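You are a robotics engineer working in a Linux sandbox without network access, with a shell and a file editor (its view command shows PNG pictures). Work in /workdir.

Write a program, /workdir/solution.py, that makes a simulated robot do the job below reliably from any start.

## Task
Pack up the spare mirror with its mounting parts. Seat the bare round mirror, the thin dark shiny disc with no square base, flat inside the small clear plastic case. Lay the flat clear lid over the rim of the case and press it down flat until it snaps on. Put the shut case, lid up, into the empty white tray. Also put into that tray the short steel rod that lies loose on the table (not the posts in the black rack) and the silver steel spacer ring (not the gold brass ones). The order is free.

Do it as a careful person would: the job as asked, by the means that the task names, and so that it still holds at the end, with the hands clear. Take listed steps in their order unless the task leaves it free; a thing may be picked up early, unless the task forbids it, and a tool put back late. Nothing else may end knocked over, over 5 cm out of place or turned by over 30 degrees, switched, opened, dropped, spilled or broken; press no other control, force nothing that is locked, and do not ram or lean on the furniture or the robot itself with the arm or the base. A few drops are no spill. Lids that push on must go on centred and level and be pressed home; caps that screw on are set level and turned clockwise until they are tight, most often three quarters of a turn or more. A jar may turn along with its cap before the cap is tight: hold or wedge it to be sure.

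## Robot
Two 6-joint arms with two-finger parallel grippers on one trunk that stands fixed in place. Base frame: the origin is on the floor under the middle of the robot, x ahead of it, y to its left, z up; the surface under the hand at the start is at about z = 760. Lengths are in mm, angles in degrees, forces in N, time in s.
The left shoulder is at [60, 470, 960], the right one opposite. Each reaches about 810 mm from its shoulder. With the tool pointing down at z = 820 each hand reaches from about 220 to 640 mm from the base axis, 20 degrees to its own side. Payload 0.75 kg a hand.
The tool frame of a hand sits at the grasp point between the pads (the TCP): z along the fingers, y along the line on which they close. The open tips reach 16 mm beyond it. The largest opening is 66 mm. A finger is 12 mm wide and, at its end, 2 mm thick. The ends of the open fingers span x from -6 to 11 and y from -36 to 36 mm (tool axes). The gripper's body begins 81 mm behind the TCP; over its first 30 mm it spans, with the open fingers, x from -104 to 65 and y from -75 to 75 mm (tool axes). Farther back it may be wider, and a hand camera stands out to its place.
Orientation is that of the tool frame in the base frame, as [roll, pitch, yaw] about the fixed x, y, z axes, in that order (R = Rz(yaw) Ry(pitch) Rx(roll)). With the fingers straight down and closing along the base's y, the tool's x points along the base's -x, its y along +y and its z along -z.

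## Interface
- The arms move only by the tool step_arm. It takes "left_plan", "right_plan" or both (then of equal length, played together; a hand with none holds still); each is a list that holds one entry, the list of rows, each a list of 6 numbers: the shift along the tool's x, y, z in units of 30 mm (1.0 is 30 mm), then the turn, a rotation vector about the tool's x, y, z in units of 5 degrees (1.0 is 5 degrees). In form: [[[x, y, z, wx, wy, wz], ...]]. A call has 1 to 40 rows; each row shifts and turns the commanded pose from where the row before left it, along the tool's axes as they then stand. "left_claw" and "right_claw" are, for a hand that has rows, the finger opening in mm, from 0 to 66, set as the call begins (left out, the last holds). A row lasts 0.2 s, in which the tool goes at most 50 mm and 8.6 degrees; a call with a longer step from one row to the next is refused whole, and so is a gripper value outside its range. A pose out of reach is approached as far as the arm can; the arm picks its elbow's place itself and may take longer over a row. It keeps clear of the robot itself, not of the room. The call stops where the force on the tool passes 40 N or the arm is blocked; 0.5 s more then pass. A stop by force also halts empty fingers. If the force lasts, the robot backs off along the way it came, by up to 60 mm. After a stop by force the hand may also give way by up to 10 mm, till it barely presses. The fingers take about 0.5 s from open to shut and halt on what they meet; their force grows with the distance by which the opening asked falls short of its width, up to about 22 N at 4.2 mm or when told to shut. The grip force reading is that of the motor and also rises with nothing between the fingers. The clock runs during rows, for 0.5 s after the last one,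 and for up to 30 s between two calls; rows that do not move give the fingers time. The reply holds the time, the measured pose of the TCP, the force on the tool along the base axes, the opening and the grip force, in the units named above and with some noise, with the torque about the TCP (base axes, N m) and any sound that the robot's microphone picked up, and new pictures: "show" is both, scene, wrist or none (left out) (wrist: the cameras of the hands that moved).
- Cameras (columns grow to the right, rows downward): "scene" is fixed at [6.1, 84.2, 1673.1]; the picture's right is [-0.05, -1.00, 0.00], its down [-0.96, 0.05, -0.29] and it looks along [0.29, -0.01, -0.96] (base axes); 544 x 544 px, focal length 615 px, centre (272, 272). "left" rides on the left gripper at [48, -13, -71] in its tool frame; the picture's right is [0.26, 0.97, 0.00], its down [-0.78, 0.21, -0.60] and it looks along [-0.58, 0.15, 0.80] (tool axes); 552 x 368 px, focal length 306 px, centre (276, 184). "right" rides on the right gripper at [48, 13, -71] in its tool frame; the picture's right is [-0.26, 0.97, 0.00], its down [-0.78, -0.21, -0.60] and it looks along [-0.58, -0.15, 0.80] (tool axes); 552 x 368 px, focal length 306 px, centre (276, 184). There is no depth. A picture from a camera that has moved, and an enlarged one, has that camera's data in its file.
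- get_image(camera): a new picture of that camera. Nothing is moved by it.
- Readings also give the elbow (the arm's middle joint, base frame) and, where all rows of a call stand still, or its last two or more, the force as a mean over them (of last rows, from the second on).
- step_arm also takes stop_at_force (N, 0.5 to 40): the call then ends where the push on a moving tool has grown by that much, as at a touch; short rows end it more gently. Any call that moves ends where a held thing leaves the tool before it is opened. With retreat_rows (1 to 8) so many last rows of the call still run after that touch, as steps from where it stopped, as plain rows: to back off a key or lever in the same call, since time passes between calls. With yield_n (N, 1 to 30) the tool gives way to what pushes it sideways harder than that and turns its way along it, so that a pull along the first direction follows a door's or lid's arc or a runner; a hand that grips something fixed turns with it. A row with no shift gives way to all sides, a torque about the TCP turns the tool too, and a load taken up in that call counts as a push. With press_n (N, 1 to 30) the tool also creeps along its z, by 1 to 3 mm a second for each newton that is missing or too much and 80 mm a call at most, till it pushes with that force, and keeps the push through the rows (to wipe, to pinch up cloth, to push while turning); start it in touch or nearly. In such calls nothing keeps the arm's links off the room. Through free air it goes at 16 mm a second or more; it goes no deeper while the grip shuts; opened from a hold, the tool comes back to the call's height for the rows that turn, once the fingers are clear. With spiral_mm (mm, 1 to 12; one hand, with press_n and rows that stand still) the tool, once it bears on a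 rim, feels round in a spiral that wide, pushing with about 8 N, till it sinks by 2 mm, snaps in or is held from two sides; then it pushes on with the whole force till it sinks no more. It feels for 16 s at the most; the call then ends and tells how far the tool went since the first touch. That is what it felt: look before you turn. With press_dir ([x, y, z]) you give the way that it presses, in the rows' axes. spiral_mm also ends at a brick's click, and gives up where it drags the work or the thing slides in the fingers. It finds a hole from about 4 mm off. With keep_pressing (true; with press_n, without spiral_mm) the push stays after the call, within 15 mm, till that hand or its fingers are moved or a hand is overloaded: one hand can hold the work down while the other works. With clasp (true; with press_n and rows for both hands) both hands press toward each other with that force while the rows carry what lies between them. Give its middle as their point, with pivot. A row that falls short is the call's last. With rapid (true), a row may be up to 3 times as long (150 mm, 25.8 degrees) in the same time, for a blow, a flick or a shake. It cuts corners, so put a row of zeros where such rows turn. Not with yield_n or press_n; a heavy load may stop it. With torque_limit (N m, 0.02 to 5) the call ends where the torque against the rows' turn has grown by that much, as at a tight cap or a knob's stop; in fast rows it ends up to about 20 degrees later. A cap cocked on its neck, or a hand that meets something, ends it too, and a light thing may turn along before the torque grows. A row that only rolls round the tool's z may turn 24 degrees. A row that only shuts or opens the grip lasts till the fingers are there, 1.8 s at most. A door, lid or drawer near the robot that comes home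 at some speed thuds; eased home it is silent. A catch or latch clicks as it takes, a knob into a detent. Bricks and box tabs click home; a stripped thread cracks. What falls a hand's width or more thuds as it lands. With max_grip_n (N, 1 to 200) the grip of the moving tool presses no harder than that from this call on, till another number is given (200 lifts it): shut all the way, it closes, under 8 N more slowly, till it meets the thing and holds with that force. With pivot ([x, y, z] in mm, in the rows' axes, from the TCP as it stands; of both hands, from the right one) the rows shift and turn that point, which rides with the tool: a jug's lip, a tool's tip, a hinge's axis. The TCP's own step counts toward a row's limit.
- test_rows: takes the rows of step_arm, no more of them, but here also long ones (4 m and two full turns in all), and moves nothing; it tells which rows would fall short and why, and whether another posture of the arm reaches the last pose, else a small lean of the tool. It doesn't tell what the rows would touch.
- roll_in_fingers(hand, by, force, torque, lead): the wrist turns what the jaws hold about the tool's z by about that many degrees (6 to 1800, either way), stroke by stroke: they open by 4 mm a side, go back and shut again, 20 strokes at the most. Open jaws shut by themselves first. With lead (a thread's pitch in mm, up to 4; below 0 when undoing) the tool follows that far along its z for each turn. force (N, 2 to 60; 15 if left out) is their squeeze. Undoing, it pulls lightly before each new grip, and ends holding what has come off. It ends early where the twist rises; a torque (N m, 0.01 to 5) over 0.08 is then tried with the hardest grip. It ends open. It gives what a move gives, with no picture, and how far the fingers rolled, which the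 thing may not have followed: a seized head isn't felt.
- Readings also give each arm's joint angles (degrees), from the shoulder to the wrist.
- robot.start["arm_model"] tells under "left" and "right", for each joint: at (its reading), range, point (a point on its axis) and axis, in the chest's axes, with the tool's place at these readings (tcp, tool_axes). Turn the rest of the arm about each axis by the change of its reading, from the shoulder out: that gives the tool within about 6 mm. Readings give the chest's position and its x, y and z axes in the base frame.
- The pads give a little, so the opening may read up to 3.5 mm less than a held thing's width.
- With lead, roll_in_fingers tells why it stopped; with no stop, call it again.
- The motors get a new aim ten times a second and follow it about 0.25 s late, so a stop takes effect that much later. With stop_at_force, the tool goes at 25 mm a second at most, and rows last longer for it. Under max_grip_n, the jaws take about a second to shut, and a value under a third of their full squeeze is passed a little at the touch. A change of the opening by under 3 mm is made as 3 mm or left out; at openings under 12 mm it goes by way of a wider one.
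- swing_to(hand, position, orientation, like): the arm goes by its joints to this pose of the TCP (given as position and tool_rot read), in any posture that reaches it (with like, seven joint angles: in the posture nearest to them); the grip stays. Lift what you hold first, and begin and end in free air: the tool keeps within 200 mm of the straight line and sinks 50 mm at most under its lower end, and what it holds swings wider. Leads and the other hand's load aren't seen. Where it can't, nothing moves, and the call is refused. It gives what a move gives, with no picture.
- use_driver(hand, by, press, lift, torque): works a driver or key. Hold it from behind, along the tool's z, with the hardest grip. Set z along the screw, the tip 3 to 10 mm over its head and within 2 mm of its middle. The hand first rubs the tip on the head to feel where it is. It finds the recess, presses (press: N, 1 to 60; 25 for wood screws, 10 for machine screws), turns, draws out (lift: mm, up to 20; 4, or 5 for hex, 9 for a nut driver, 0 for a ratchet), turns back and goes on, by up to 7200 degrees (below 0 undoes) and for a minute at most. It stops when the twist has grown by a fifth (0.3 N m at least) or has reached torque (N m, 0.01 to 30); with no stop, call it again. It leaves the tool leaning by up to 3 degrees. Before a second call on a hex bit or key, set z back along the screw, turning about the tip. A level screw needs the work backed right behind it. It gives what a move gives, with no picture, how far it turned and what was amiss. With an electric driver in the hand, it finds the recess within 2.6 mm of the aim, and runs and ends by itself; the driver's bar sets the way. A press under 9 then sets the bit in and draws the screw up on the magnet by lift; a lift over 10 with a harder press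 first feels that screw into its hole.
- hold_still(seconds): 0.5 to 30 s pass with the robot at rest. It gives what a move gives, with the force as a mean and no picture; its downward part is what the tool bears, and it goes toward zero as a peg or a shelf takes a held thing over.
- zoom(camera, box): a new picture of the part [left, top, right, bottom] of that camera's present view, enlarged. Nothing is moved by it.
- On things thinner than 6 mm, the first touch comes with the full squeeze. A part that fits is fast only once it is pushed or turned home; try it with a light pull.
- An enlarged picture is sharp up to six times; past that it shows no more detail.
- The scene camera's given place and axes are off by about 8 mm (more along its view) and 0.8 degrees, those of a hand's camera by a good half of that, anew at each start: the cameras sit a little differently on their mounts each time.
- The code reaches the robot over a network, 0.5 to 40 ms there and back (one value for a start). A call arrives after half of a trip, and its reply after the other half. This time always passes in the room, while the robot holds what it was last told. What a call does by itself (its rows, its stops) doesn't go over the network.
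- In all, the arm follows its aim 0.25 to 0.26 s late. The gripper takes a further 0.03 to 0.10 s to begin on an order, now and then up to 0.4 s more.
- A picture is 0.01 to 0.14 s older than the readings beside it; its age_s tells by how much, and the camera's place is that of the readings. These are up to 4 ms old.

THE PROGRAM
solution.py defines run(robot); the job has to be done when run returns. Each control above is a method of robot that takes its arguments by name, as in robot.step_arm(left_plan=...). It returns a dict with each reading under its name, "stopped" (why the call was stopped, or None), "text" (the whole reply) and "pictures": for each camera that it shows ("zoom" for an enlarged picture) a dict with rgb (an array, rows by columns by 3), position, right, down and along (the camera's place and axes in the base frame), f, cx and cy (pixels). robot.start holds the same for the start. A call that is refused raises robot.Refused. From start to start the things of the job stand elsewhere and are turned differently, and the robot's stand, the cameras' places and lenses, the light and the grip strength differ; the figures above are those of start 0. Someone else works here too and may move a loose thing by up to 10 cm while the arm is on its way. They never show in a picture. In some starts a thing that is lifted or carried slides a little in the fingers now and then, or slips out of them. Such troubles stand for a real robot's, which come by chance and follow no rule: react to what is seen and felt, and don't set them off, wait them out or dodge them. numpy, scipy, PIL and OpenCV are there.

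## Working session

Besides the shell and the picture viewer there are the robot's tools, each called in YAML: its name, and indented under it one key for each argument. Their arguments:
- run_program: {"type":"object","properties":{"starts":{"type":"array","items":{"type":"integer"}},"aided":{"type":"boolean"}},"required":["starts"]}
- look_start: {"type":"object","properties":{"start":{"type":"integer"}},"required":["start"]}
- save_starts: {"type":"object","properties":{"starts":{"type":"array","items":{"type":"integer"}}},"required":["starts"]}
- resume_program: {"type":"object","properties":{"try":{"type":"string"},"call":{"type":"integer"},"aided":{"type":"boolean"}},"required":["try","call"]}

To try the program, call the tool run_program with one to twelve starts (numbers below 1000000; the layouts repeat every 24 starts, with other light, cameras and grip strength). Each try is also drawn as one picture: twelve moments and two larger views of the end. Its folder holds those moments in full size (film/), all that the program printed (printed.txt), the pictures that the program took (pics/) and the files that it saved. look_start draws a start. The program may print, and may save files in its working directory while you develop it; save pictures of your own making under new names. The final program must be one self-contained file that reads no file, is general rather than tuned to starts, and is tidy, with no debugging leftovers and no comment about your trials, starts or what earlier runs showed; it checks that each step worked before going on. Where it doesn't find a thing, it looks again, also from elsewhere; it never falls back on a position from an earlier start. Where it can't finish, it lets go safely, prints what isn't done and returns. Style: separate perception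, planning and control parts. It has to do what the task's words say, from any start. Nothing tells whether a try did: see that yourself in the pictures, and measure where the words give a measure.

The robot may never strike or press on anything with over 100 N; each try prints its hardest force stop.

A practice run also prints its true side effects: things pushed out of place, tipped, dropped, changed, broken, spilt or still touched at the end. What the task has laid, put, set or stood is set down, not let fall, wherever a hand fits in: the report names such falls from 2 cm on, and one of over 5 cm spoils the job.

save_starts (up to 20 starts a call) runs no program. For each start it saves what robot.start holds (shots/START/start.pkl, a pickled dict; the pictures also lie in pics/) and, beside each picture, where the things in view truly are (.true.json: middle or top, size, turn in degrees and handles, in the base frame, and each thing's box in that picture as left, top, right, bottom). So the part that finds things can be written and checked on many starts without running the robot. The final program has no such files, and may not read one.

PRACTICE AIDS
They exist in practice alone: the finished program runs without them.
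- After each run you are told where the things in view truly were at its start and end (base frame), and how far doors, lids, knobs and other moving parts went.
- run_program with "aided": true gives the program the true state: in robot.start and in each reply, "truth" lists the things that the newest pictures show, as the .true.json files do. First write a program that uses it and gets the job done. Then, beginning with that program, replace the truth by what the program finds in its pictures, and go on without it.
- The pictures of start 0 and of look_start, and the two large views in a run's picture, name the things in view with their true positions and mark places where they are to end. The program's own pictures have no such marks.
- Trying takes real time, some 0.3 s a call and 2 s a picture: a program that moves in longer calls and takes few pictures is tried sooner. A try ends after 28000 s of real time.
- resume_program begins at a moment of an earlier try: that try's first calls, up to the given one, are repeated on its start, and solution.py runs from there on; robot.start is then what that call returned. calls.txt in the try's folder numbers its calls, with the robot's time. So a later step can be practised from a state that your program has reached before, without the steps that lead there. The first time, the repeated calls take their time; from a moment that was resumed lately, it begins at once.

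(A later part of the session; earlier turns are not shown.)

```bash
cd /workdir && cat src/p7_arm.py
```

```text
# --------------------------------------------------------------------------------------
# Control: one arm
# --------------------------------------------------------------------------------------

STILL = [0.0] * 6


class Arm:
    """Moves a hand to true poses, against the joints' friction and the readings' errors."""
    FRICTION = DEG * np.array([0.13, 1.2, 0.38, 0.13, 0.22, 0.24])  # a joint trails its aim by this
    STIFFNESS = 1000 * np.array([300, 300, 550, 70, 70, 70])  # N mm for each radian that it gives

    def __init__(self, robot, side):
        self.robot, self.side = robot, side
        self.chain = Chain(robot.start, side)
        self.error = PoseError(self.chain)
        self.mount = None  # the camera's pose in the hand's frame
        self.held = None  # what the fingers hold, in the hand's frame
        self.slack = np.zeros(6)  # how far each joint's aim leads it now
        self.strain = np.zeros(6)  # and how much farther, where the last move was held up
        self.snapped = False  # whether a snap has been heard since the last grip
        self._read(robot.start)

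    def _read(self, reply):
        side = self.side
        turn = Rotation.from_euler("xyz", reply[f"{side}_tool_rot"], degrees=True).as_matrix()
        self.reading = pose(turn, reply[f"{side}_position"]) @ HAND_IN_TOOL
        rough = DEG * np.array(reply[f"{side}_joint angles"])[self.chain.used]
        fine = self.chain.solve(self.reading, rough)
        self.joints = rough if fine is None else fine
        self.opening, self.force = reply[f"{side}_width"], np.array(reply[f"{side}_force"])

    def _step(self, rows, opening=None, **options):
        if opening is not None:
            options[f"{self.side}_claw"] = float(np.clip(opening, 0, 66))
        try:
            reply = self.robot.step_arm(**{f"{self.side}_plan": [rows]}, **options)
        except self.robot.Refused as refusal:
            raise Trouble(f"the {self.side} arm refused a move: {refusal}") from refusal
        self._read(reply)
        self.snapped |= "snap" in str(reply.get("heard"))
        return reply

    @property
    def pose(self):
        """Where the hand truly is, as far as is known."""
        return nudged(self.reading, self.error.twist(self.joints))

    @property
    def load(self):
        """The held thing, in the base frame."""
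        return Thing(self.held.kind, self.pose @ self.held.pose)

    def joints_for(self, target):
        """Joint readings at which the hand truly has this pose; None if it is out of reach."""
        joints = self.chain.posture(target)
        for _ in range(3):
            if joints is not None:
                joints = self.chain.solve(nudged(target, -self.error.twist(joints)), joints)
        return joints if joints is not None and self.chain.allows(joints) else None

    def _line(self, start, end, speed):
        """Joint angles along a straight line of the hand, eased at both ends."""
        a, b = self.chain.forward(start)[0], self.chain.forward(end)[0]
        shift = b[:3, 3] - a[:3, 3]
        size = max(np.linalg.norm(shift) / speed, np.abs(end - start).max() / (7 * DEG))
        errors = self.error.twist(start)[:3], self.error.twist(end)[:3]
        path = []
        for share in (1 - np.cos(np.linspace(0, np.pi, int(1.6 * size) + 3)[1:])) / 2:
            rough = start + share * (end - start)
            bow = (1 - share) * errors[0] + share * errors[1] - self.error.twist(rough)[:3]
            turn = self.chain.forward(rough)[0][:3, :3]
            fine = self.chain.solve(pose(turn, a[:3, 3] + share * shift + bow), rough)
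            path.append(fine if fine is not None and self.chain.allows(fine) else rough)
        return path

    def _led(self, path):
        """Aims that lead each joint along the path by its friction, and the last directions."""
        lead, turned, anchor = self.slack, np.zeros(6), path[0]
        aims = [path[0] + lead]
        for before, after in zip(path, path[1:]):
            moving = np.abs(after - anchor) > 0.03 * DEG
            turned = np.where(moving, np.sign(after - anchor), turned)
            anchor = np.where(moving, after, anchor)
            lead = np.where(moving, turned * self.FRICTION, lead)
            if np.abs(before + lead - aims[-1]).max() > 0.5 * DEG:
                aims.append(before + lead)
            aims.append(after + lead)
        return aims, turned

    def _rows(self, aims):
        """Rows that take the commanded pose through these aims."""
        tools = [self.chain.forward(aim)[0] @ inverse(HAND_IN_TOOL) for aim in aims]
        rows = []
        for start, end in zip(tools, tools[1:]):
            whole = twist_between(start, end)
            count = 1 + int(max(np.linalg.norm(whole[:3]) / 46, np.linalg.norm(whole[3:]) / (8.2 * DEG)))
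            for k in range(count):
                step = inverse(nudged(start, whole * k / count)) @ nudged(start, whole * (k + 1) / count)
                rows.append(np.r_[step[:3, 3] / 30, rotvec(step[:3, :3]) / (5 * DEG)].tolist())
        return rows

    def move(self, *targets, speed=35.0, opening=None):
        """Goes in straight lines through these poses, at up to `speed` mm a row."""
        path = [self.joints]
        for target in targets:
            joints = self.joints_for(target)
            if joints is None:
                raise Trouble(f"the {self.side} arm cannot reach {target[:3, 3].round()}")
            path += self._line(path[-1], joints, speed)
        aims, turned = self._led(path)
        rows = self._rows(aims)
        for first in range(0, len(rows), 40):
            stopped = self._step(rows[first:first + 40], opening)["stopped"]
            if stopped:
                self.slack = np.zeros(6)
                raise Trouble(f"the {self.side} arm was stopped: {stopped}")
        slack = np.clip(aims[-1] - self.joints, -self.FRICTION, self.FRICTION)
        self.strain = aims[-1] - self.joints - slack
        went = (turned != 0) & (np.abs(self.joints - path[0]) > 0.03 * DEG)
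        self.slack = slack + 0.7 * went * (turned * self.FRICTION - slack)

    def lower(self, target):
        """Goes down to a pose in short steps, until it is there or rests on something."""
        pushes = []
        for height in (4.5, 2, 0, 0, 0):
            before = self.pose[2, 3] - target[2, 3]
            if before < height + 0.6:
                continue
            self.move(raised(target, height), speed=5)
            pushes.append(self.force[2])
            lag = self.pose[2, 3] - target[2, 3] - height
            if lag > 0.7 and (pushes[-1] > pushes[0] + 7 or pushes[-1] > 22):
                aim = self.joints + self.slack
                self._step(self._rows([aim + self.strain, aim]))
                self.strain = np.zeros(6)
                break

    def rise(self, height, speed=15):
        """Goes straight up until the fingertips are about this high."""
        for _ in range(3):
            if self.pose[2, 3] < height - 5:
                self.move(raised(self.pose, height - self.pose[2, 3]), speed=speed)

    def open(self, opening):
        self._step([STILL] * 3, opening)
        self.held = None

    def grip(self, force):
        self._step([STILL] * 6, 0, max_grip_n=force)
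        self.snapped = False

    def press(self):
        """Presses straight down, harder and harder, until something snaps; then eases off.

        The joints give unequally, so each is led by its own share of the load. Else the hand
        would also push outward.
        """
        rest, levers = self.joints, -self.chain.forward(self.joints)[1][2]
        lead = np.where(np.abs(levers) > 50, np.sign(levers) * self.FRICTION, self.slack)
        aims = [rest + self.slack + self.strain]
        for force in range(3, 46, 3):
            if self.snapped or np.linalg.norm(self.force) > 36:
                break
            aims.append(rest + lead + force * levers / self.STIFFNESS)
            if self._step(self._rows(aims[-2:]) + [STILL])["stopped"]:
                self.slack = np.zeros(6)
                return
        self._step(self._rows([aims[-1], (aims[-1] + rest) / 2, rest]))
        self.slack = np.zeros(6)

    def look(self, board):
        """A picture of the hand camera, which also tells where the hand truly is.

        Returns None until the camera has seen its own fingers and the table's holes.
        """
        view = View(self._step([STILL], show="wrist")["pictures"][self.side])
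        if self.mount is None:
            self.mount = find_mount(view, inverse(self.reading) @ view.pose, self.opening)
        if self.mount is None:
            return None
        view.pose = self.pose @ self.mount
        mask_fingers(view, self.mount, self.opening)
        if board.locate(view, min(14, 2 + self.error.doubt(self.joints))):
            self.error.add(self.joints, view.pose @ inverse(self.mount))
            view.pose = self.pose @ self.mount
        return view if self.error.fixes else None
```

```bash
cd /workdir && cat src/p8_job.py
```

```text
# --------------------------------------------------------------------------------------
# The job
# --------------------------------------------------------------------------------------

BOARD = Grid((150, -400), (600, 560), 0.75)
WORK_LOW, WORK_HIGH = (170, -330), (570, 500)
PARKING = {"left": (300, 500, 1000), "right": (300, -460, 1000)}
OUTWARD = {"left": 1, "right": -1}
HOVER = TABLE + 46  # fingertips of an empty hand that looks at its work
HIGH = TABLE + 140  # fingertips clear of the room


def at_level(p, z):
    return raised(p, z - p[2, 3])


def stepped_back(hand, distance):
    return nudged(hand, np.r_[-distance * rot_z(heading(hand))[:, 0], 0, 0, 0])


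def in_view(hand, kind):
    """From over a thing, a hand stands back until its camera shows the thing's near end."""
    return stepped_back(hand, max(kind.length / 2 - 20, 0))


def is_near(a, b, distance):
    """True if two poses differ by less than this many mm, and degrees of heading."""
    return (np.linalg.norm(a[:2, 3] - b[:2, 3]) < distance
            and abs(wrap(heading(a) - heading(b))) < distance * DEG)


class Job:
    """Keeps track of the things, and works until all of them are where they belong."""

    def __init__(self, robot):
        self.robot = robot
        self.arms = {side: Arm(robot, side) for side in PARKING}
        self.board = self.planner = None
        self.things = {}
        self.shut = False
        self.astray = None  # a thing that was no longer where it had been seen
        self.tried = []  # hand poses from which a thing could not be seen or taken

    # ---- What is where ----

    def note(self, thing):
        """Records a thing's place; what rides on it moves along."""
        kind, old = thing.kind, self.things.get(thing.kind)
        if old is not None:
            turn = wrap(old.yaw - thing.yaw)
            turn = turn if kind.round else np.pi * round(turn / np.pi)
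            thing = replace(thing, pose=thing.pose @ pose(rot_z(turn), (0, 0, 0)))
            self.shift(kind, thing.pose)
        self.things[kind] = thing

    def shift(self, kind, new_pose):
        change = new_pose @ inverse(self.things[kind].pose)
        for rider in riders(kind, self.things):
            self.things[rider] = Thing(rider, change @ self.things[rider].pose)

    def others(self, kind):
        return [thing for thing in self.things.values() if thing.kind not in riders(kind, self.things)]

    def is_inside(self, kind, container):
        return (kind in self.things and container in self.things
                and is_in(self.things[kind], self.things[container]))

    def undone(self):
        """The parts of the job that are still to do, in the order in which to try them."""
        parts = [("the mirror is not in the case", MIRROR, CASE, self.shut or self.is_inside(MIRROR, CASE)),
                 ("the lid is not snapped on", LID, CASE, self.shut),
                 ("the case is not in the tray", CASE, TRAY, self.is_inside(CASE, TRAY)),
                 ("the spacer ring is not in the tray", SPACER, TRAY, self.is_inside(SPACER, TRAY)),
                 ("the rod is not in the tray", ROD, TRAY, self.is_inside(ROD, TRAY))]
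        return [part[:3] for part in parts if not part[3]]

    # ---- Looking ----

    def survey(self):
        """Finds all things with the scene camera, and what that misses with the hand cameras."""
        for arm in self.arms.values():
            self.park(arm)
        places = Grid((200, -260), (541, 441), 20).points().reshape(-1, 2)
        view = photograph(self.robot, places, self.board and self.board.scene_pose)
        self.board = self.board or Board([view], BOARD)
        edges, missing = EdgeMap(view, WORK_LOW, WORK_HIGH, TABLE + 10), []
        for kind in KINDS:
            if not (self.shut and kind in (LID, MIRROR)) and not self.spot(kind, edges, missing):
                missing.append(kind)
        if self.planner is None:
            self.planner = Planner({side: arm.chain for side, arm in self.arms.items()},
                                   find_clutter(self.board, self.things.values(), BOARD), self.board.front)
        self.search(missing)
        self.astray = None

    def spot(self, kind, edges, missing):
        """Looks for a thing all over a view, first where it was. True if it is found."""
        others = [thing for thing in self.others(kind) if thing.kind not in missing
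                  and KINDS.index(thing.kind) < KINDS.index(kind)]
        thing = confirm(self.things[kind], edges.view) if kind in self.things else None
        thing = thing or find(kind, edges, self.board, others)
        if thing is not None:
            self.note(thing)
        return thing is not None

    def search(self, missing):
        """Looks over the table with the hand cameras until these kinds are found."""
        last_seen = [self.things[kind].xy - (40, 0) for kind in missing if kind in self.things]
        rows = [(x, y) for x, ys in ((200, (-30, -190, 130, 310)), (320, (270, 90, -90, -230))) for y in ys]
        for xy in last_seen + rows:
            if not missing:
                return
            lookout = self.planner.lookout(at_height(xy, HIGH - 30))
            if lookout is None:
                continue
            arm = self.arms[lookout[0]]
            self.bring(arm, lookout[1], 66)
            edges = EdgeMap(arm.look(self.board), np.maximum(np.subtract(xy, (150, 230)), WORK_LOW),
                            np.minimum(np.add(xy, (270, 230)), WORK_HIGH), TABLE + 10)
            for kind in list(missing):
                if self.spot(kind, edges, missing):
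                    missing.remove(kind)
        for kind in missing:
            print(f"the {kind.name} is nowhere to be seen")
            self.things.pop(kind, None)

    def look(self, arm):
        """A view from where the hand is. It also tells how a held thing lies in the fingers."""
        view = arm.look(self.board)
        if arm.held is not None:
            self.check_hold(arm)
            arm.held = Thing(arm.held.kind, inverse(arm.pose) @ as_held(arm.load, view).pose)
            hide(view, arm.load)
        return view

    def glance(self, arm, kind):
        """Looks at a thing from where the hand is. True if it is seen."""
        thing = confirm(self.things[kind], self.look(arm))
        # A hand sees only a part of the tray, and places it less well than the scene camera.
        if thing is not None and not (kind is TRAY and is_near(thing.pose, self.things[TRAY].pose, 4)):
            self.note(thing)
        return thing is not None

    def sight(self, arm, kind):
        """Looks at a thing from where the empty hand is, and if need be from a little elsewhere."""
        start = arm.pose
        if self.glance(arm, kind):
            return
        asides = [nudged(stepped_back(start, back), np.array([0, 0, 20, 0, 0, turn * DEG]))
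                  for back, turn in ((35, 0), (15, 25), (15, -25), (-15, 0))]
        for aside in [aside for aside in asides if arm.joints_for(aside) is not None][:2]:
            arm.move(aside)
            if self.glance(arm, kind):
                return
        self.tried.append(start)
        raise Trouble(f"the {kind.name} is not where it was")

    def sight_base(self, arm, base, goal):
        """Looks past the held thing at the base on which it is to go."""
        view, kind = self.look(arm), arm.held.kind
        for standpoint in self.planner.standpoints(arm.side, kind, goal, inverse(arm.held.pose),
                                                   self.things[base], self.things, view, arm.mount):
            self.carry(arm, standpoint)
            if self.glance(arm, base):
                return
        self.astray = self.things[base]
        raise Trouble(f"the {base.name} is not where it was")

    # ---- Getting about ----

    def park(self, arm):
        parking = pose(np.eye(3), PARKING[arm.side])
        if np.linalg.norm(arm.pose[:3, 3] - parking[:3, 3]) > 60:
            arm.rise(HIGH, speed=30)
            arm.move(parking, opening=66)

    def bring(self, arm, target, opening):
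        """Takes an empty hand to a pose over the table, once the other one is out of the way."""
        for other in self.arms.values():
            if other is not arm:
                self.park(other)
        for x, y, turn in ((320, 100, 0), (290, 180, 0), (300, 30, -30), (260, 260, -60)):
            if not arm.error.fixes:
                outward = OUTWARD[arm.side]
                arm.move(pose(rot_z(outward * turn * DEG), (x, outward * y, HIGH + 25)), opening=66)
                arm.look(self.board)
        if not arm.error.fixes:
            raise Trouble(f"the {arm.side} hand's camera cannot make out the table")
        arm.rise(HOVER)
        over = [at_level(target, HIGH - 30)] if arm.pose[2, 3] > HIGH and target[2, 3] < HIGH - 40 else []
        arm.move(*over, target, opening=opening)

    # ---- Handling ----

    def check_hold(self, arm):
        width = arm.held.kind.width
        if not width - 4.5 < arm.opening < width + 2.5:
            raise Trouble(f"the {arm.side} hand does not hold the {arm.held.kind.name}")

    def take(self, kind, base):
        """Picks a thing up in a way that suits its next place. Returns the arm that holds it."""
        grip = GRIPS[kind]
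        for attempt in range(4):
            plan, expected = self.plan(kind, base), self.things[kind].pose
            arm = self.arms[plan.side]
            hover = at_level(expected @ plan.grasp, max(HOVER, expected[2, 3] + kind.height + 18))
            self.bring(arm, in_view(hover, kind), grip.opening)
            self.sight(arm, kind)
            if not is_near(self.things[kind].pose, expected, 10):
                continue
            expected = self.things[kind].pose
            arm.move(raised(expected @ plan.grasp, kind.height - grip.tip + 5), speed=15)
            if (self.glance(arm, kind) or attempt) and is_near(self.things[kind].pose, expected, 4):
                break
        else:
            raise Trouble(f"the {kind.name} does not stay where it is seen")
        thing = self.things[kind]
        arm.lower(thing.pose @ plan.grasp)
        arm.grip(grip.force)
        arm.held = centred(thing, arm.pose)
        self.tried.append(arm.pose)
        self.check_hold(arm)
        arm.move(raised(arm.pose, CARRY - thing.foot), speed=12)
        self.check_hold(arm)
        self.tried.pop()
        return arm

    def carry(self, arm, place):
        """Takes the held thing, at carrying height, over this pose."""
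        arm.rise(arm.pose[2, 3] + CARRY - arm.load.foot)
        arm.move(at_level(place, CARRY) @ inverse(arm.held.pose), speed=25)

    def goal(self, arm, base, near=None):
        return self.planner.best_goal(arm.side, arm.held.kind, inverse(arm.held.pose), base, self.things, near)

    def line_up(self, arm, base):
        """Brings the held thing just over its place on the base. Returns that place."""
        kind, goal = arm.held.kind, self.goal(arm, base)
        for _ in range(4):
            self.sight_base(arm, base, goal)
            goal = self.goal(arm, base, goal)
            self.carry(arm, goal)
            arm.move(at_level(goal, self.things[base].foot + base.height + 6) @ inverse(arm.held.pose), speed=8)
            if kind is LID:  # over one another, the edges of lid and case can only be checked
                view = arm.look(self.board)
                if is_just_there(arm.load, view) and is_just_there(self.things[CASE], view):
                    return goal
            elif not is_gone(self.things[base], self.look(arm)):
                return goal
        raise Trouble(f"the {kind.name} cannot be lined up with the {base.name}")

    def set_on_table(self, arm, goal):
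        self.carry(arm, goal)
        self.look(arm)
        self.set_down(arm, goal)

    def set_down(self, arm, goal):
        """Lowers the held thing to rest, lets go and draws back to where it is in view."""
        kind, grasp = arm.held.kind, inverse(arm.held.pose)
        self.check_hold(arm)
        if arm.load.foot > goal[2, 3] + 13:
            arm.move(raised(goal, 9) @ grasp, speed=8)
        arm.lower(raised(goal, 0.4) @ grasp)
        placed = arm.load
        self.shift(kind, lying(kind, placed.xy, placed.yaw, goal[2, 3]).pose)
        arm.open(GRIPS[kind].release)
        top = at_level(arm.pose, max(HOVER, goal[2, 3] + kind.height + 22))
        arm.move(raised(top, -12), in_view(top, kind), speed=12)

    def press_lid(self, arm):
        """Presses the lid, which lies on the case, home."""
        lid = self.things[LID]
        top = pose(rot_z(heading(arm.pose)), (*lid.xy, lid.foot + LID.height + 0.7))
        arm.look(self.board)
        arm.move(raised(top, 10), speed=10, opening=16)
        arm.lower(top)
        arm.press()
        self.shut = arm.snapped
        arm.rise(HOVER + 5)
        arm.move(in_view(at_level(top, HOVER + 5), LID), opening=66)
        self.sight(arm, CASE if self.shut else LID)

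    def let_go(self):
        """Sets down what a hand still holds."""
        for arm in self.arms.values():
            try:
                if arm.held is not None:
                    self.check_hold(arm)
                    self.set_on_table(arm, self.planner.refuge(arm.side, arm.load, inverse(arm.held.pose),
                                                               self.things, self.astray))
            except Trouble as trouble:
                print(trouble)
            if arm.held is not None:
                arm.open(GRIPS[arm.held.kind].release)

    # ---- The order of work ----

    def plan(self, kind, base):
        plan = self.planner.transfer(kind, base, self.things, self.tried)
        if not np.isfinite(plan.cost):
            raise Trouble(f"no arm can move the {kind.name}")
        return plan

    def next_move(self):
        """The thing to move next and its base, which is None for the shared zone; or None."""
        undone = [part[1:] for part in self.undone()]
        packing = [part for part in undone if CASE in part]
        moves = []
        for kind, base in packing[:1] + [part for part in undone if CASE not in part]:
            if kind not in self.things or base not in self.things:
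                continue
            if base is CASE and not self.planner.is_shared(self.things[CASE]):
                moves.append((self.planner.transfer(CASE, None, self.things).cost, CASE, None))
            cost = self.planner.transfer(kind, base, self.things).cost
            if cost > EASY and not self.planner.is_shared(self.things[kind]):
                moves.append((self.planner.transfer(kind, None, self.things).cost + 4, kind, None))
            moves.append((cost, kind, base))
        moves = [move for move in moves if np.isfinite(move[0])]
        return min(moves, key=lambda move: max(move[0], EASY + 4))[1:] if moves else None

    def work(self):
        """Moves things until nothing is left that can be done."""
        for _ in range(14):
            move = self.next_move()
            if move is None:
                return
            kind, base = move
            arm = self.take(kind, base)
            if base is None:
                self.set_on_table(arm, self.goal(arm, None))
            else:
                self.set_down(arm, self.line_up(arm, base))
            if move == (LID, CASE):
                self.press_lid(arm)
            else:
                self.sight(arm, kind)

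    def run(self):
        for _ in range(10):
            try:
                self.survey()
                if self.next_move() is None:
                    break
                self.work()
            except Trouble as trouble:
                print(trouble)
                self.let_go()
        for arm in self.arms.values():
            self.park(arm)
        print("; ".join(part[0] for part in self.undone()) or "the job is done")


def run(robot):
    Job(robot).run()
```

```bash
cd /workdir && cat src/p3_edges.py src/p4_things.py
```

```text
# --------------------------------------------------------------------------------------
# Perception: fitting wire models to edges
# --------------------------------------------------------------------------------------
# A wire is an array of short 3D strokes, shaped (n, 2, 3), along the edges of a thing.

def strokes(corners, spacing):
    """A wire along a polyline."""
    corners = np.asarray(corners, float)
    along = np.r_[0, np.cumsum(np.linalg.norm(np.diff(corners, axis=0), axis=1))]
    count = max(1, int(round(along[-1] / spacing)))
    at = (np.arange(count)[:, None] + [0.4, 0.6]) * along[-1] / count
    return np.stack([np.interp(at, along, corners[:, k]) for k in range(3)], -1)


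def edge_profiles(view, wire, reach):
    """Crisp-edge strength across each stroke, with the strokes' pixels and normals."""
    ends = view.project(wire)
    middle, tangent = ends.mean(1), ends[:, 1] - ends[:, 0]
    tangent /= np.linalg.norm(tangent, axis=1, keepdims=True) + 1e-9
    normal = tangent[:, ::-1] * (1, -1)
    offsets = np.arange(-reach - 4, reach + 4.1, 0.5)
    pixels = middle[:, None] + offsets[:, None] * normal[:, None]
    tone = np.mean([cv2.remap(view.tone, (pixels + k * tangent[:, None]).astype(np.float32), None,
                              cv2.INTER_LINEAR, borderMode=cv2.BORDER_REPLICATE)
                    for k in (-2, -1, 0, 1, 2)], 0)
    fine, coarse = (ndimage.gaussian_filter1d(tone, s, axis=1, order=1) for s in (1.2, 4.0))
    strength = np.linalg.norm(fine, axis=2) - np.linalg.norm(coarse, axis=2)
    shown = view.shows(pixels)
    return middle, normal, offsets, np.maximum(2 * strength, 0) * shown, shown[:, len(offsets) // 2]


def fit_wire(view, wire_of, doubt, slack):
    """Moves a wire model onto the edges, which lie within about `slack` mm of it.

    `wire_of(values)` builds the wire; the values start at zero and may be off by `doubt`.
    """
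    values = np.zeros(len(doubt))
    for widths in ((1.0, 0.8, 0.6, 0.45), (0.35, 0.25, 0.15, 0.0, 0.0)):
        base, wire = values, wire_of(values)
        span = min(slack * float(view.pixels_per_mm(wire.mean((0, 1)))), 20)
        middle, normal, offsets, strength, shown = edge_profiles(
            view, wire, np.ceil(2 * span * widths[0]))
        jac = np.column_stack([
            ((view.project(wire_of(base + d)).mean(1) - middle) * normal).sum(1) / d.sum()
            for d in np.diag(doubt * 1e-3)])[shown]
        peaks = strength >= ndimage.maximum_filter1d(strength, 3, axis=1)
        power = (ndimage.maximum_filter1d(peaks, 3, axis=1) * strength ** 2
                 / (0.2 * ndimage.maximum_filter1d(strength, 5, axis=1) ** 1.5 + 0.015 ** 2))[shown]
        for width in widths:
            sigma = max(width * span, 0.9)
            pull = power * np.exp(-0.5 * ((offsets - (jac @ (values - base))[:, None]) / sigma) ** 2)
            total = pull.sum(1) + 1e-9
            weight = total / (total + 0.7) / sigma ** 2
            values = base + np.linalg.solve(
                np.diag(doubt ** -2) + jac.T @ (jac * weight[:, None]),
                jac.T @ (weight * (pull @ offsets) / total) - base / doubt ** 2)
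    return values


def scan_wire(view, wire_of, limits, contrast):
    """The values, tried all over a grid within these limits, that put a wire best on the edges."""
    wire = wire_of(np.zeros(len(limits)))
    pixels = view.project(wire).mean(1)
    moves = np.array([view.project(wire_of(d)).mean(1) - pixels for d in np.diag(limits)])
    sizes = np.linalg.norm(moves, axis=2)[:, view.shows(pixels)].max(1, initial=0)
    _, normal, offsets, strength, shown = edge_profiles(view, wire, np.ceil(sizes.sum()))
    counts = 2 * np.minimum(np.ceil(sizes / 1.3), 14).astype(int) + 1
    grid = np.array(list(itertools.product(*(np.linspace(-1, 1, n) * (n > 1) for n in counts))), np.float32)
    hits = ndimage.maximum_filter1d(strength / (strength + contrast), 3, axis=1)[shown]
    index = 2 * (grid @ np.float32((moves * normal).sum(2)[:, shown]) - offsets[0])
    score = hits[np.arange(len(hits)), np.clip(np.rint(index).astype(int), 0, len(offsets) - 1)].sum(1)
    return limits * grid[np.argmax(score - 0.02 * len(hits) * (grid ** 2).sum(1))]


def wire_support(view, wire, contrast):
    """The share of the visible wire that lies on edges of this contrast, and the visible share."""
    _, _, offsets, strength, shown = edge_profiles(view, wire, 1)
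    hits = np.minimum(strength[shown][:, np.abs(offsets) <= 1].max(1) / contrast, 1)
    return hits.sum() / max(len(hits), 12), shown.mean()


def box_wire(length, width, z, corner, spacing=2.0):
    """The four straight sides of a rounded rectangle, running anticlockwise."""
    a, b = length / 2, width / 2
    c, d = a - corner, b - corner
    sides = (((a, -d), (a, d)), ((c, b), (-c, b)), ((-a, d), (-a, -d)), ((-c, -b), (c, -b)))
    return np.concatenate([strokes(at_height(side, z), spacing) for side in sides])


def circle_wire(radius, z, count=40):
    angles = (np.arange(count)[:, None] + [0.4, 0.6]) * 2 * np.pi / count
    return at_height(radius * np.stack([np.cos(angles), np.sin(angles)], -1), z)


def sideways(wire, eye):
    """Unit vectors across each stroke as the eye sees it; outward on an anticlockwise wire."""
    across = np.cross(wire[:, 1] - wire[:, 0], eye - wire[:, 0])
    return (across / np.linalg.norm(across, axis=1, keepdims=True))[:, None]


def faces(wire, eye):
    """Where the upright wall under an anticlockwise wire faces the eye."""
    return sideways(wire, eye)[:, 0, 2] < 0


# --------------------------------------------------------------------------------------
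# Perception: the things of the job
# --------------------------------------------------------------------------------------

@dataclass(frozen=True)
class Kind:
    """Shape of a thing. Its frame has the origin under its middle and x along its length."""
    name: str
    length: float
    width: float
    height: float
    contrast: float  # how strong its edges are at least
    sure: float  # the share of them that must show, for it to be taken as found
    round: bool = False


MIRROR = Kind("mirror", 25.4, 25.4, 6.0, 0.06, 0.8, round=True)
SPACER = Kind("spacer ring", 25.0, 25.0, 11.0, 0.08, 0.86, round=True)
ROD = Kind("rod", 50.0, 12.7, 12.7, 0.2, 0.86)
LID = Kind("lid", 72.0, 52.0, 6.5, 0.035, 0.9)
CASE = Kind("case", 70.0, 50.0, 22.0, 0.05, 0.88)
TRAY = Kind("tray", 150.0, 110.0, 18.0, 0.04, 0.85)
KINDS = (TRAY, CASE, LID, ROD, SPACER, MIRROR)
FLOOR = {TRAY: 3.8, CASE: 4.0}  # height of a container's floor
SPACER_BORE = 6.6
RIB_HEIGHT, RIB_PLACE = 4.0, 29.75  # the lid's plate stands on two ribs, which go into the case
WALL = {CASE: 3.0, TRAY: 2.0}
TAPER = {CASE: 0.3, TRAY: 3.0}  # how far the foot stands back from the rim


def wire_of(kind, eye):
    """The edges of a thing as an eye sees them, both in the thing's frame."""
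    if kind.round:
        top = circle_wire(kind.width / 2, kind.height - 0.4)
        foot = (top * (1, 1, 0) + (0, 0, 0.4))[faces(top, eye)]
        parts = [top, foot]
        if kind is SPACER:
            parts.append(circle_wire(SPACER_BORE / 2, kind.height, 12))
    elif kind is ROD:
        radius, half = kind.width / 2, kind.length / 2
        axis = strokes([[1 - half, 0, radius], [half - 1, 0, radius]], 2.0)
        parts = [axis + side * radius * sideways(axis, eye) for side in (-1, 1)]
        for side in (-1, 1):
            end = circle_wire(radius - 0.3, 0, 24)[..., [2, 0, 1]] + (side * half, 0, radius)
            outward = np.abs(sideways(end, eye)[:, 0, 0]) > 0.6
            lit = ((end[:, 0] - (side * half, 0, radius)) * (eye - end[:, 0])).sum(1) > 0
            parts.append(end[outward & (lit != (side * eye[0] > half))])
    elif kind is LID:
        top = box_wire(kind.length, kind.width, kind.height - 0.2, 2)
        parts = [top - faces(top, eye)[:, None, None] * (0, 0, kind.height - 0.2 - RIB_HEIGHT)]
        for middle, side in itertools.product((-RIB_PLACE, RIB_PLACE), (-1, 1)):
            x = middle + 1.1 * side
            z = 0.4 if side * (eye[0] - x) > 0 else RIB_HEIGHT
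            parts.append(strokes([[x, -14, z], [x, 14, z]], 3.0))
    else:
        wall, corner = WALL[kind], 0.07 * kind.length
        rim = box_wire(kind.length - wall, kind.width - wall, kind.height - 0.7, corner,
                       kind.length / 35)
        foot = box_wire(kind.length - wall, kind.width - wall, 1.0, corner, kind.length / 35)
        foot = foot + (wall / 2 - TAPER[kind]) * sideways(foot, np.array([0, 0, 1e6]))
        across = 1.1 * sideways(rim, eye)
        near = faces(foot, eye)
        parts = [foot[near], (rim + across)[near == (kind is TRAY)], rim - across]
    return np.concatenate(parts)


def top_outline(kind):
    """The level outline by which a thing is searched for."""
    if kind.round:
        return circle_wire(kind.width / 2, kind.height, 36)
    if kind is ROD:
        return box_wire(kind.length, kind.width, kind.height / 2, 2, 3.0)
    inset = WALL.get(kind, 0)
    return box_wire(kind.length - inset, kind.width - inset, kind.height - inset / 2,
                    0.05 * kind.length, kind.length / 14)


@dataclass(frozen=True, eq=False)
class Thing:
    kind: Kind
    pose: np.ndarray
    support: float = 1.0  # share of its visible edges that were seen
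    shown: float = 1.0  # share of its edges that were in view

    @property
    def xy(self):
        return self.pose[:2, 3]

    @property
    def foot(self):
        return self.pose[2, 3]

    @property
    def yaw(self):
        return heading(self.pose)

    def wire(self, view):
        return wire_of(self.kind, apply(inverse(self.pose), view.eye))

    def edges(self, view):
        return apply(self.pose, self.wire(view))

    def hull(self, view, margin=0.0):
        """The pixels of its outline, widened by this many mm."""
        kind = self.kind
        if kind.round:
            ring = circle_wire(kind.width / 2 + margin, 0, 24).mean(1)
        else:
            ring = box_wire(kind.length + 2 * margin, kind.width + 2 * margin, 0, 0.5).mean(1)
        pixels = view.project(apply(self.pose, np.vstack([ring, ring + (0, 0, kind.height)])))
        return cv2.convexHull(pixels.astype(np.float32))[:, 0]

    def distance(self, xy):
        """How far places lie outside its footprint; negative inside."""
        local = np.abs((np.asarray(xy) - self.xy) @ rot_z(self.yaw)[:2, :2])
        if self.kind.round:
            return np.linalg.norm(local, axis=-1) - self.kind.width / 2
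        over = local - (self.kind.length / 2, self.kind.width / 2)
        return np.linalg.norm(np.maximum(over, 0), axis=-1) + np.minimum(over.max(-1), 0)


def lying(kind, xy, yaw, foot=TABLE):
    return Thing(kind, pose(rot_z(yaw), [xy[0], xy[1], foot]))


def footprint(kind, step=4.0):
    """Points all over the underside of a thing, in its frame."""
    xs, ys = (np.linspace(-size / 2, size / 2, int(size / step) + 2) for size in (kind.length, kind.width))
    points = at_height(np.stack(np.meshgrid(xs, ys), -1).reshape(-1, 2), 0)
    if kind.round:
        points /= np.maximum(np.linalg.norm(points, axis=1, keepdims=True) / (kind.width / 2), 1)
    return points


FLAT = (2.0, 2.0, 0.05, 1e-4, 1e-4, 3 * DEG)  # doubt of a thing that lies on a known level
HELD = (2.0, 0.3, 0.4, 0.3 * DEG, 0.7 * DEG, 0.5 * DEG)  # and of one between the fingers


def refine(thing, view, doubt=FLAT, slacks=(2.5, 1.0)):
    """The thing, moved onto its edges in the view. `doubt` is along and about its own axes."""
    doubt = np.array(doubt)
    if thing.kind.round:
        doubt[5] = 1e-4
    for slack in slacks:
        wire, start = thing.wire(view), thing.pose

        def placed(values):
            return start @ pose(rot(values[3:]), values[:3])

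        end = placed(fit_wire(view, lambda values: apply(placed(values), wire), doubt, slack))
        thing = Thing(thing.kind, end, *wire_support(view, apply(end, wire), thing.kind.contrast))
    return thing


def settle(thing, view, reach):
    """The thing at the place within this reach where it fits the view best."""
    wire = thing.wire(view)

    def placed(values):
        return thing.pose @ pose(rot_z(values[2]), (values[0], values[1], 0))

    turn = 0 if thing.kind.round else reach / thing.kind.length
    values = scan_wire(view, lambda values: apply(placed(values), wire), np.array([reach, reach, turn]),
                       2 * thing.kind.contrast)
    return refine(Thing(thing.kind, placed(values)), view, slacks=(1.2, 0.8))


def as_held(load, view):
    """A held thing as the view shows it; it has slid in the fingers if that fits clearly better."""
    firm, wire = refine(load, view, HELD), load.wire(view)
    play = min(load.kind.height / 2, 8)

    def placed(values):
        return load.pose @ pose(rot([0, values[2], 0]), (values[0], 0, values[1] - 0.8 * play))

    values = scan_wire(view, lambda values: apply(placed(values), wire), np.array([6, play, 8 * DEG]),
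                       2 * load.kind.contrast)
    slid = refine(Thing(load.kind, placed(values)), view, HELD, slacks=(1.2, 0.8))
    if slid.support > firm.support + 0.15:
        return slid
    return firm if load.kind is LID else load


class EdgeMap:
    """Crisp edges of a view by direction, on one level, for searching outlines.

    The table's texture is soft, so crisp edges stand out even where a clear part is faint.
    """
    DIRECTIONS = 18

    def __init__(self, view, low, high, level):
        self.view, self.level, self.grid = view, level, Grid(low, high, 1.0)
        rows, cols = self.grid.shape
        fine_grid = Grid(self.grid.low - 0.25, self.grid.low - 0.3 + (rows, cols), 0.5)
        image, valid = view.flatten(fine_grid, level)
        tone = np.log(image + 25)
        slopes = [[cv2.Sobel(blur(tone, sigma), cv2.CV_32F, dx, 1 - dx, ksize=1) / 2
                   for dx in (0, 1)] for sigma in (0.6, 2.0)]
        strengths = []
        for angle in np.arange(self.DIRECTIONS) * np.pi / self.DIRECTIONS:
            c, s = float(np.cos(angle)), float(np.sin(angle))
            line = np.zeros((9, 9), np.float32)
            for t in range(-4, 5):
                line[4 + round(-s * t), 4 + round(c * t)] += 1 / 9
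            fine, coarse = (cv2.filter2D(cv2.addWeighted(a, c, b, s, 0), -1, line) for a, b in slopes)
            ones = np.ones((1, 3), np.float32)
            crisp = (np.sqrt(cv2.transform(fine * fine, ones))
                     - 1.3 * np.sqrt(cv2.transform(coarse * coarse, ones)))
            strengths.append(np.maximum(crisp, 0) * valid)
        floor = 0.008 + 1.5 * blur(np.mean(strengths, 0), 5)
        self.edges = []
        for strength in strengths:
            share = cv2.dilate(strength ** 2 / (strength ** 2 + floor ** 2), np.ones((3, 3)))
            self.edges.append(cv2.resize(share, (cols, rows), interpolation=cv2.INTER_AREA))
        self.valid = cv2.resize(np.float32(valid), (cols, rows), interpolation=cv2.INTER_AREA)

    def search(self, kind, count=12):
        """The best few places for the outline of this kind."""
        outline, eye = top_outline(kind), self.view.eye
        scale = (eye[2] - self.level) / (eye[2] - TABLE - outline[0, 0, 2])
        yaws = [0.0] if kind.round else np.arange(0, np.pi, 3.0 / kind.length)
        pad = int(kind.length * scale)
        rows, cols = self.grid.shape
        layers = [np.pad(edge + 0.35 * (1 - self.valid), pad, constant_values=0.2)
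                  for edge in self.edges]
        best, best_yaw = np.zeros((rows, cols), np.float32), np.zeros((rows, cols), np.float32)
        for yaw in yaws:
            turned = scale * outline[..., :2] @ rot_z(yaw)[:2, :2].T
            normals = np.angle((turned[:, 1] - turned[:, 0]) @ [1, 1j]) + np.pi / 2
            total = np.zeros((rows, cols), np.float32)
            for (i, j), k in zip(np.rint(turned.mean(1)).astype(int) + pad,
                                 np.rint(normals * self.DIRECTIONS / np.pi).astype(int)):
                total += layers[k % self.DIRECTIONS][i:i + rows, j:j + cols]
            best_yaw[total > best] = yaw
            best = np.maximum(best, total)
        found = []
        for _ in range(count):
            i, j = np.unravel_index(best.argmax(), best.shape)
            xy = eye[:2] + (self.grid.place((i, j)) - eye[:2]) / scale
            found.append(replace(lying(kind, xy, best_yaw[i, j]), support=best[i, j] / len(outline)))
            cv2.circle(best, (int(j), int(i)), 7, 0, -1)
        return found


def colours_at(view, pixels):
    pixels = np.reshape(pixels, (-1, 2))
    pixels = np.rint(pixels[view.shows(pixels)]).astype(int)
    return view.rgb[pixels[:, 1], pixels[:, 0]]


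def colours_around(thing, view, margins):
    rings = [thing.hull(view, margin) for margin in margins]
    rings = [at_height(np.vstack([ring, ring[:1]]), 0) for ring in rings]
    return colours_at(view, np.vstack([strokes(ring, 2.0)[:, 0, :2] for ring in rings]))


def bore_share(ring, view):
    """How much of a bore's outline shows in the middle of a ring's top."""
    wire = apply(ring.pose, circle_wire(SPACER_BORE / 2, SPACER.height, 16))
    shifts = itertools.product((-0.5, 0, 0.5), (-0.5, 0, 0.5), (0,))
    return max(wire_support(view, wire + shift, SPACER.contrast)[0] for shift in shifts)


def looks_right(thing, view):
    """Rules out look-alikes: parts on a base or in a rack, brass rings, a ring for a mirror."""
    if thing.kind in (TRAY, CASE, LID):
        return True
    close, wide = colours_around(thing, view, (2.5, 4, 6, 9, 12)), colours_around(thing, view, (15, 25, 35))
    own = colours_at(view, view.project(apply(thing.pose, footprint(thing.kind) * 0.8
                                              + (0, 0, thing.kind.height))))
    if min(len(close), len(wide), len(own)) < 10:
        return False
    table = np.percentile(wide, 70, axis=0) + 10

    def golden(colours):
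        relative = (colours + 10) / table
        return relative[:, 2] < 0.68 * relative[:, :2].mean(1)

    if np.mean(golden(close) | (close.mean(1) < 0.4 * table.mean())) > 0.33:
        return False
    if thing.kind is ROD:
        return golden(own).mean() < 0.5
    if thing.kind is SPACER:
        return golden(own).mean() < 0.5 and bore_share(thing, view) > 0.62
    return bore_share(refine(Thing(SPACER, thing.pose), view), view) < 0.62


def level_for(kind, xy, others):
    """The height on which a thing rests here."""
    level = TABLE
    for other in others:
        if other.distance(xy) < -4 and other.kind in (TRAY, CASE, LID):
            sinks = other.kind in FLOOR and other.kind.width > kind.width
            if sinks or (other.kind, kind) == (CASE, LID) or kind.width < other.kind.width / 2:
                level = max(level, other.foot + (FLOOR[other.kind] if sinks else other.kind.height))
    return level


def fits_among(thing, others):
    """False if the thing would take up the place of another."""
    for other in others:
        if other.kind in (TRAY, CASE, LID) and other.kind.width > thing.kind.width + 5:
            continue
        if other.distance(thing.xy) < 0.3 * thing.kind.width and thing.kind.width < other.kind.width + 5:
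            return False
    return True


def confinement(thing, board):
    """Zero with bare table all around a thing; it grows among the bench's equipment."""
    places = Grid(thing.xy - 130, thing.xy + 130, 10).points().reshape(-1, 2)
    return max(0.85 - board.open_share(places[np.abs(thing.distance(places) - 25) < 15]), 0)


def find(kind, edges, board, others):
    """The best match for this kind anywhere in the edge map, or None."""
    matches = []
    for guess in edges.search(kind):
        if not fits_among(guess, others):
            continue
        thing = settle(lying(kind, guess.xy, guess.yaw, level_for(kind, guess.xy, others)), edges.view, 6)
        score = thing.support - 0.35 * confinement(thing, board) * (thing.foot < TABLE + 2)
        if score > kind.sure and thing.shown > 0.5 and looks_right(thing, edges.view):
            matches.append((score + 0.5 * guess.support, thing))
    return max(matches, key=lambda match: match[0])[1] if matches else None


def confirm(thing, view):
    """The thing as the view shows it, if it is still about where it was; else None."""
    same = settle(thing, view, 8)
    if same.shown < 0.12:
        return None
    if thing.kind in (ROD, SPACER) and thing.foot > TABLE + 2:  # steel fades into a plain floor
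        return same if wire_support(view, same.edges(view), 0.06)[0] > 0.45 else None
    return same if same.support > thing.kind.sure - 0.1 and looks_right(same, view) else None


def is_gone(thing, view):
    """True if the view shows enough of a thing's place to tell that it is not there."""
    same = settle(thing, view, 4)
    return same.shown > 0.3 and same.support < 0.6


def is_just_there(thing, view):
    """True if the view shows a thing within a millimetre of its place."""
    edges, shifts = thing.edges(view), itertools.product((-0.7, 0, 0.7), (-0.7, 0, 0.7), (0,))
    return max(wire_support(view, edges + shift, thing.kind.contrast)[0] for shift in shifts) > 0.75


def hide(view, thing):
    """Marks the part of a view that a thing takes up."""
    cv2.fillConvexPoly(view.valid, np.rint(thing.hull(view, 1.5)).astype(np.int32), 0)


def centred(thing, hand):
    """A thing in the frame of the hand that has shut on it, and so centred and squared it."""
    local = inverse(hand) @ thing.pose
    turn = -wrap(heading(local), np.pi)
    return Thing(thing.kind, nudged(local, np.array([0, -local[1, 3], 0, 0, 0, turn])))


def find_clutter(board, things, grid):
    """Holes of the table that something other than these things hides."""
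    nodes = np.array(list(board.holes))
    low = nodes.min(0) - 3
    hidden = np.ones(nodes.max(0) - low + 4, bool)
    hidden[tuple((nodes - low).T)] = False
    places = board.origin + (np.moveaxis(np.indices(hidden.shape), 0, -1) + low) @ board.axes.T
    inside = np.all((grid.index(places) > 12) & (grid.index(places) < np.subtract(grid.shape, 12)), -1)
    hidden &= inside & (places[..., 0] > board.front + HOLE_PITCH)
    for thing in things:
        hidden &= thing.distance(places) > 10 + 0.6 * thing.kind.height
    return places[hidden & (ndimage.uniform_filter(hidden * 9.0, 3) > 2.5)]
```

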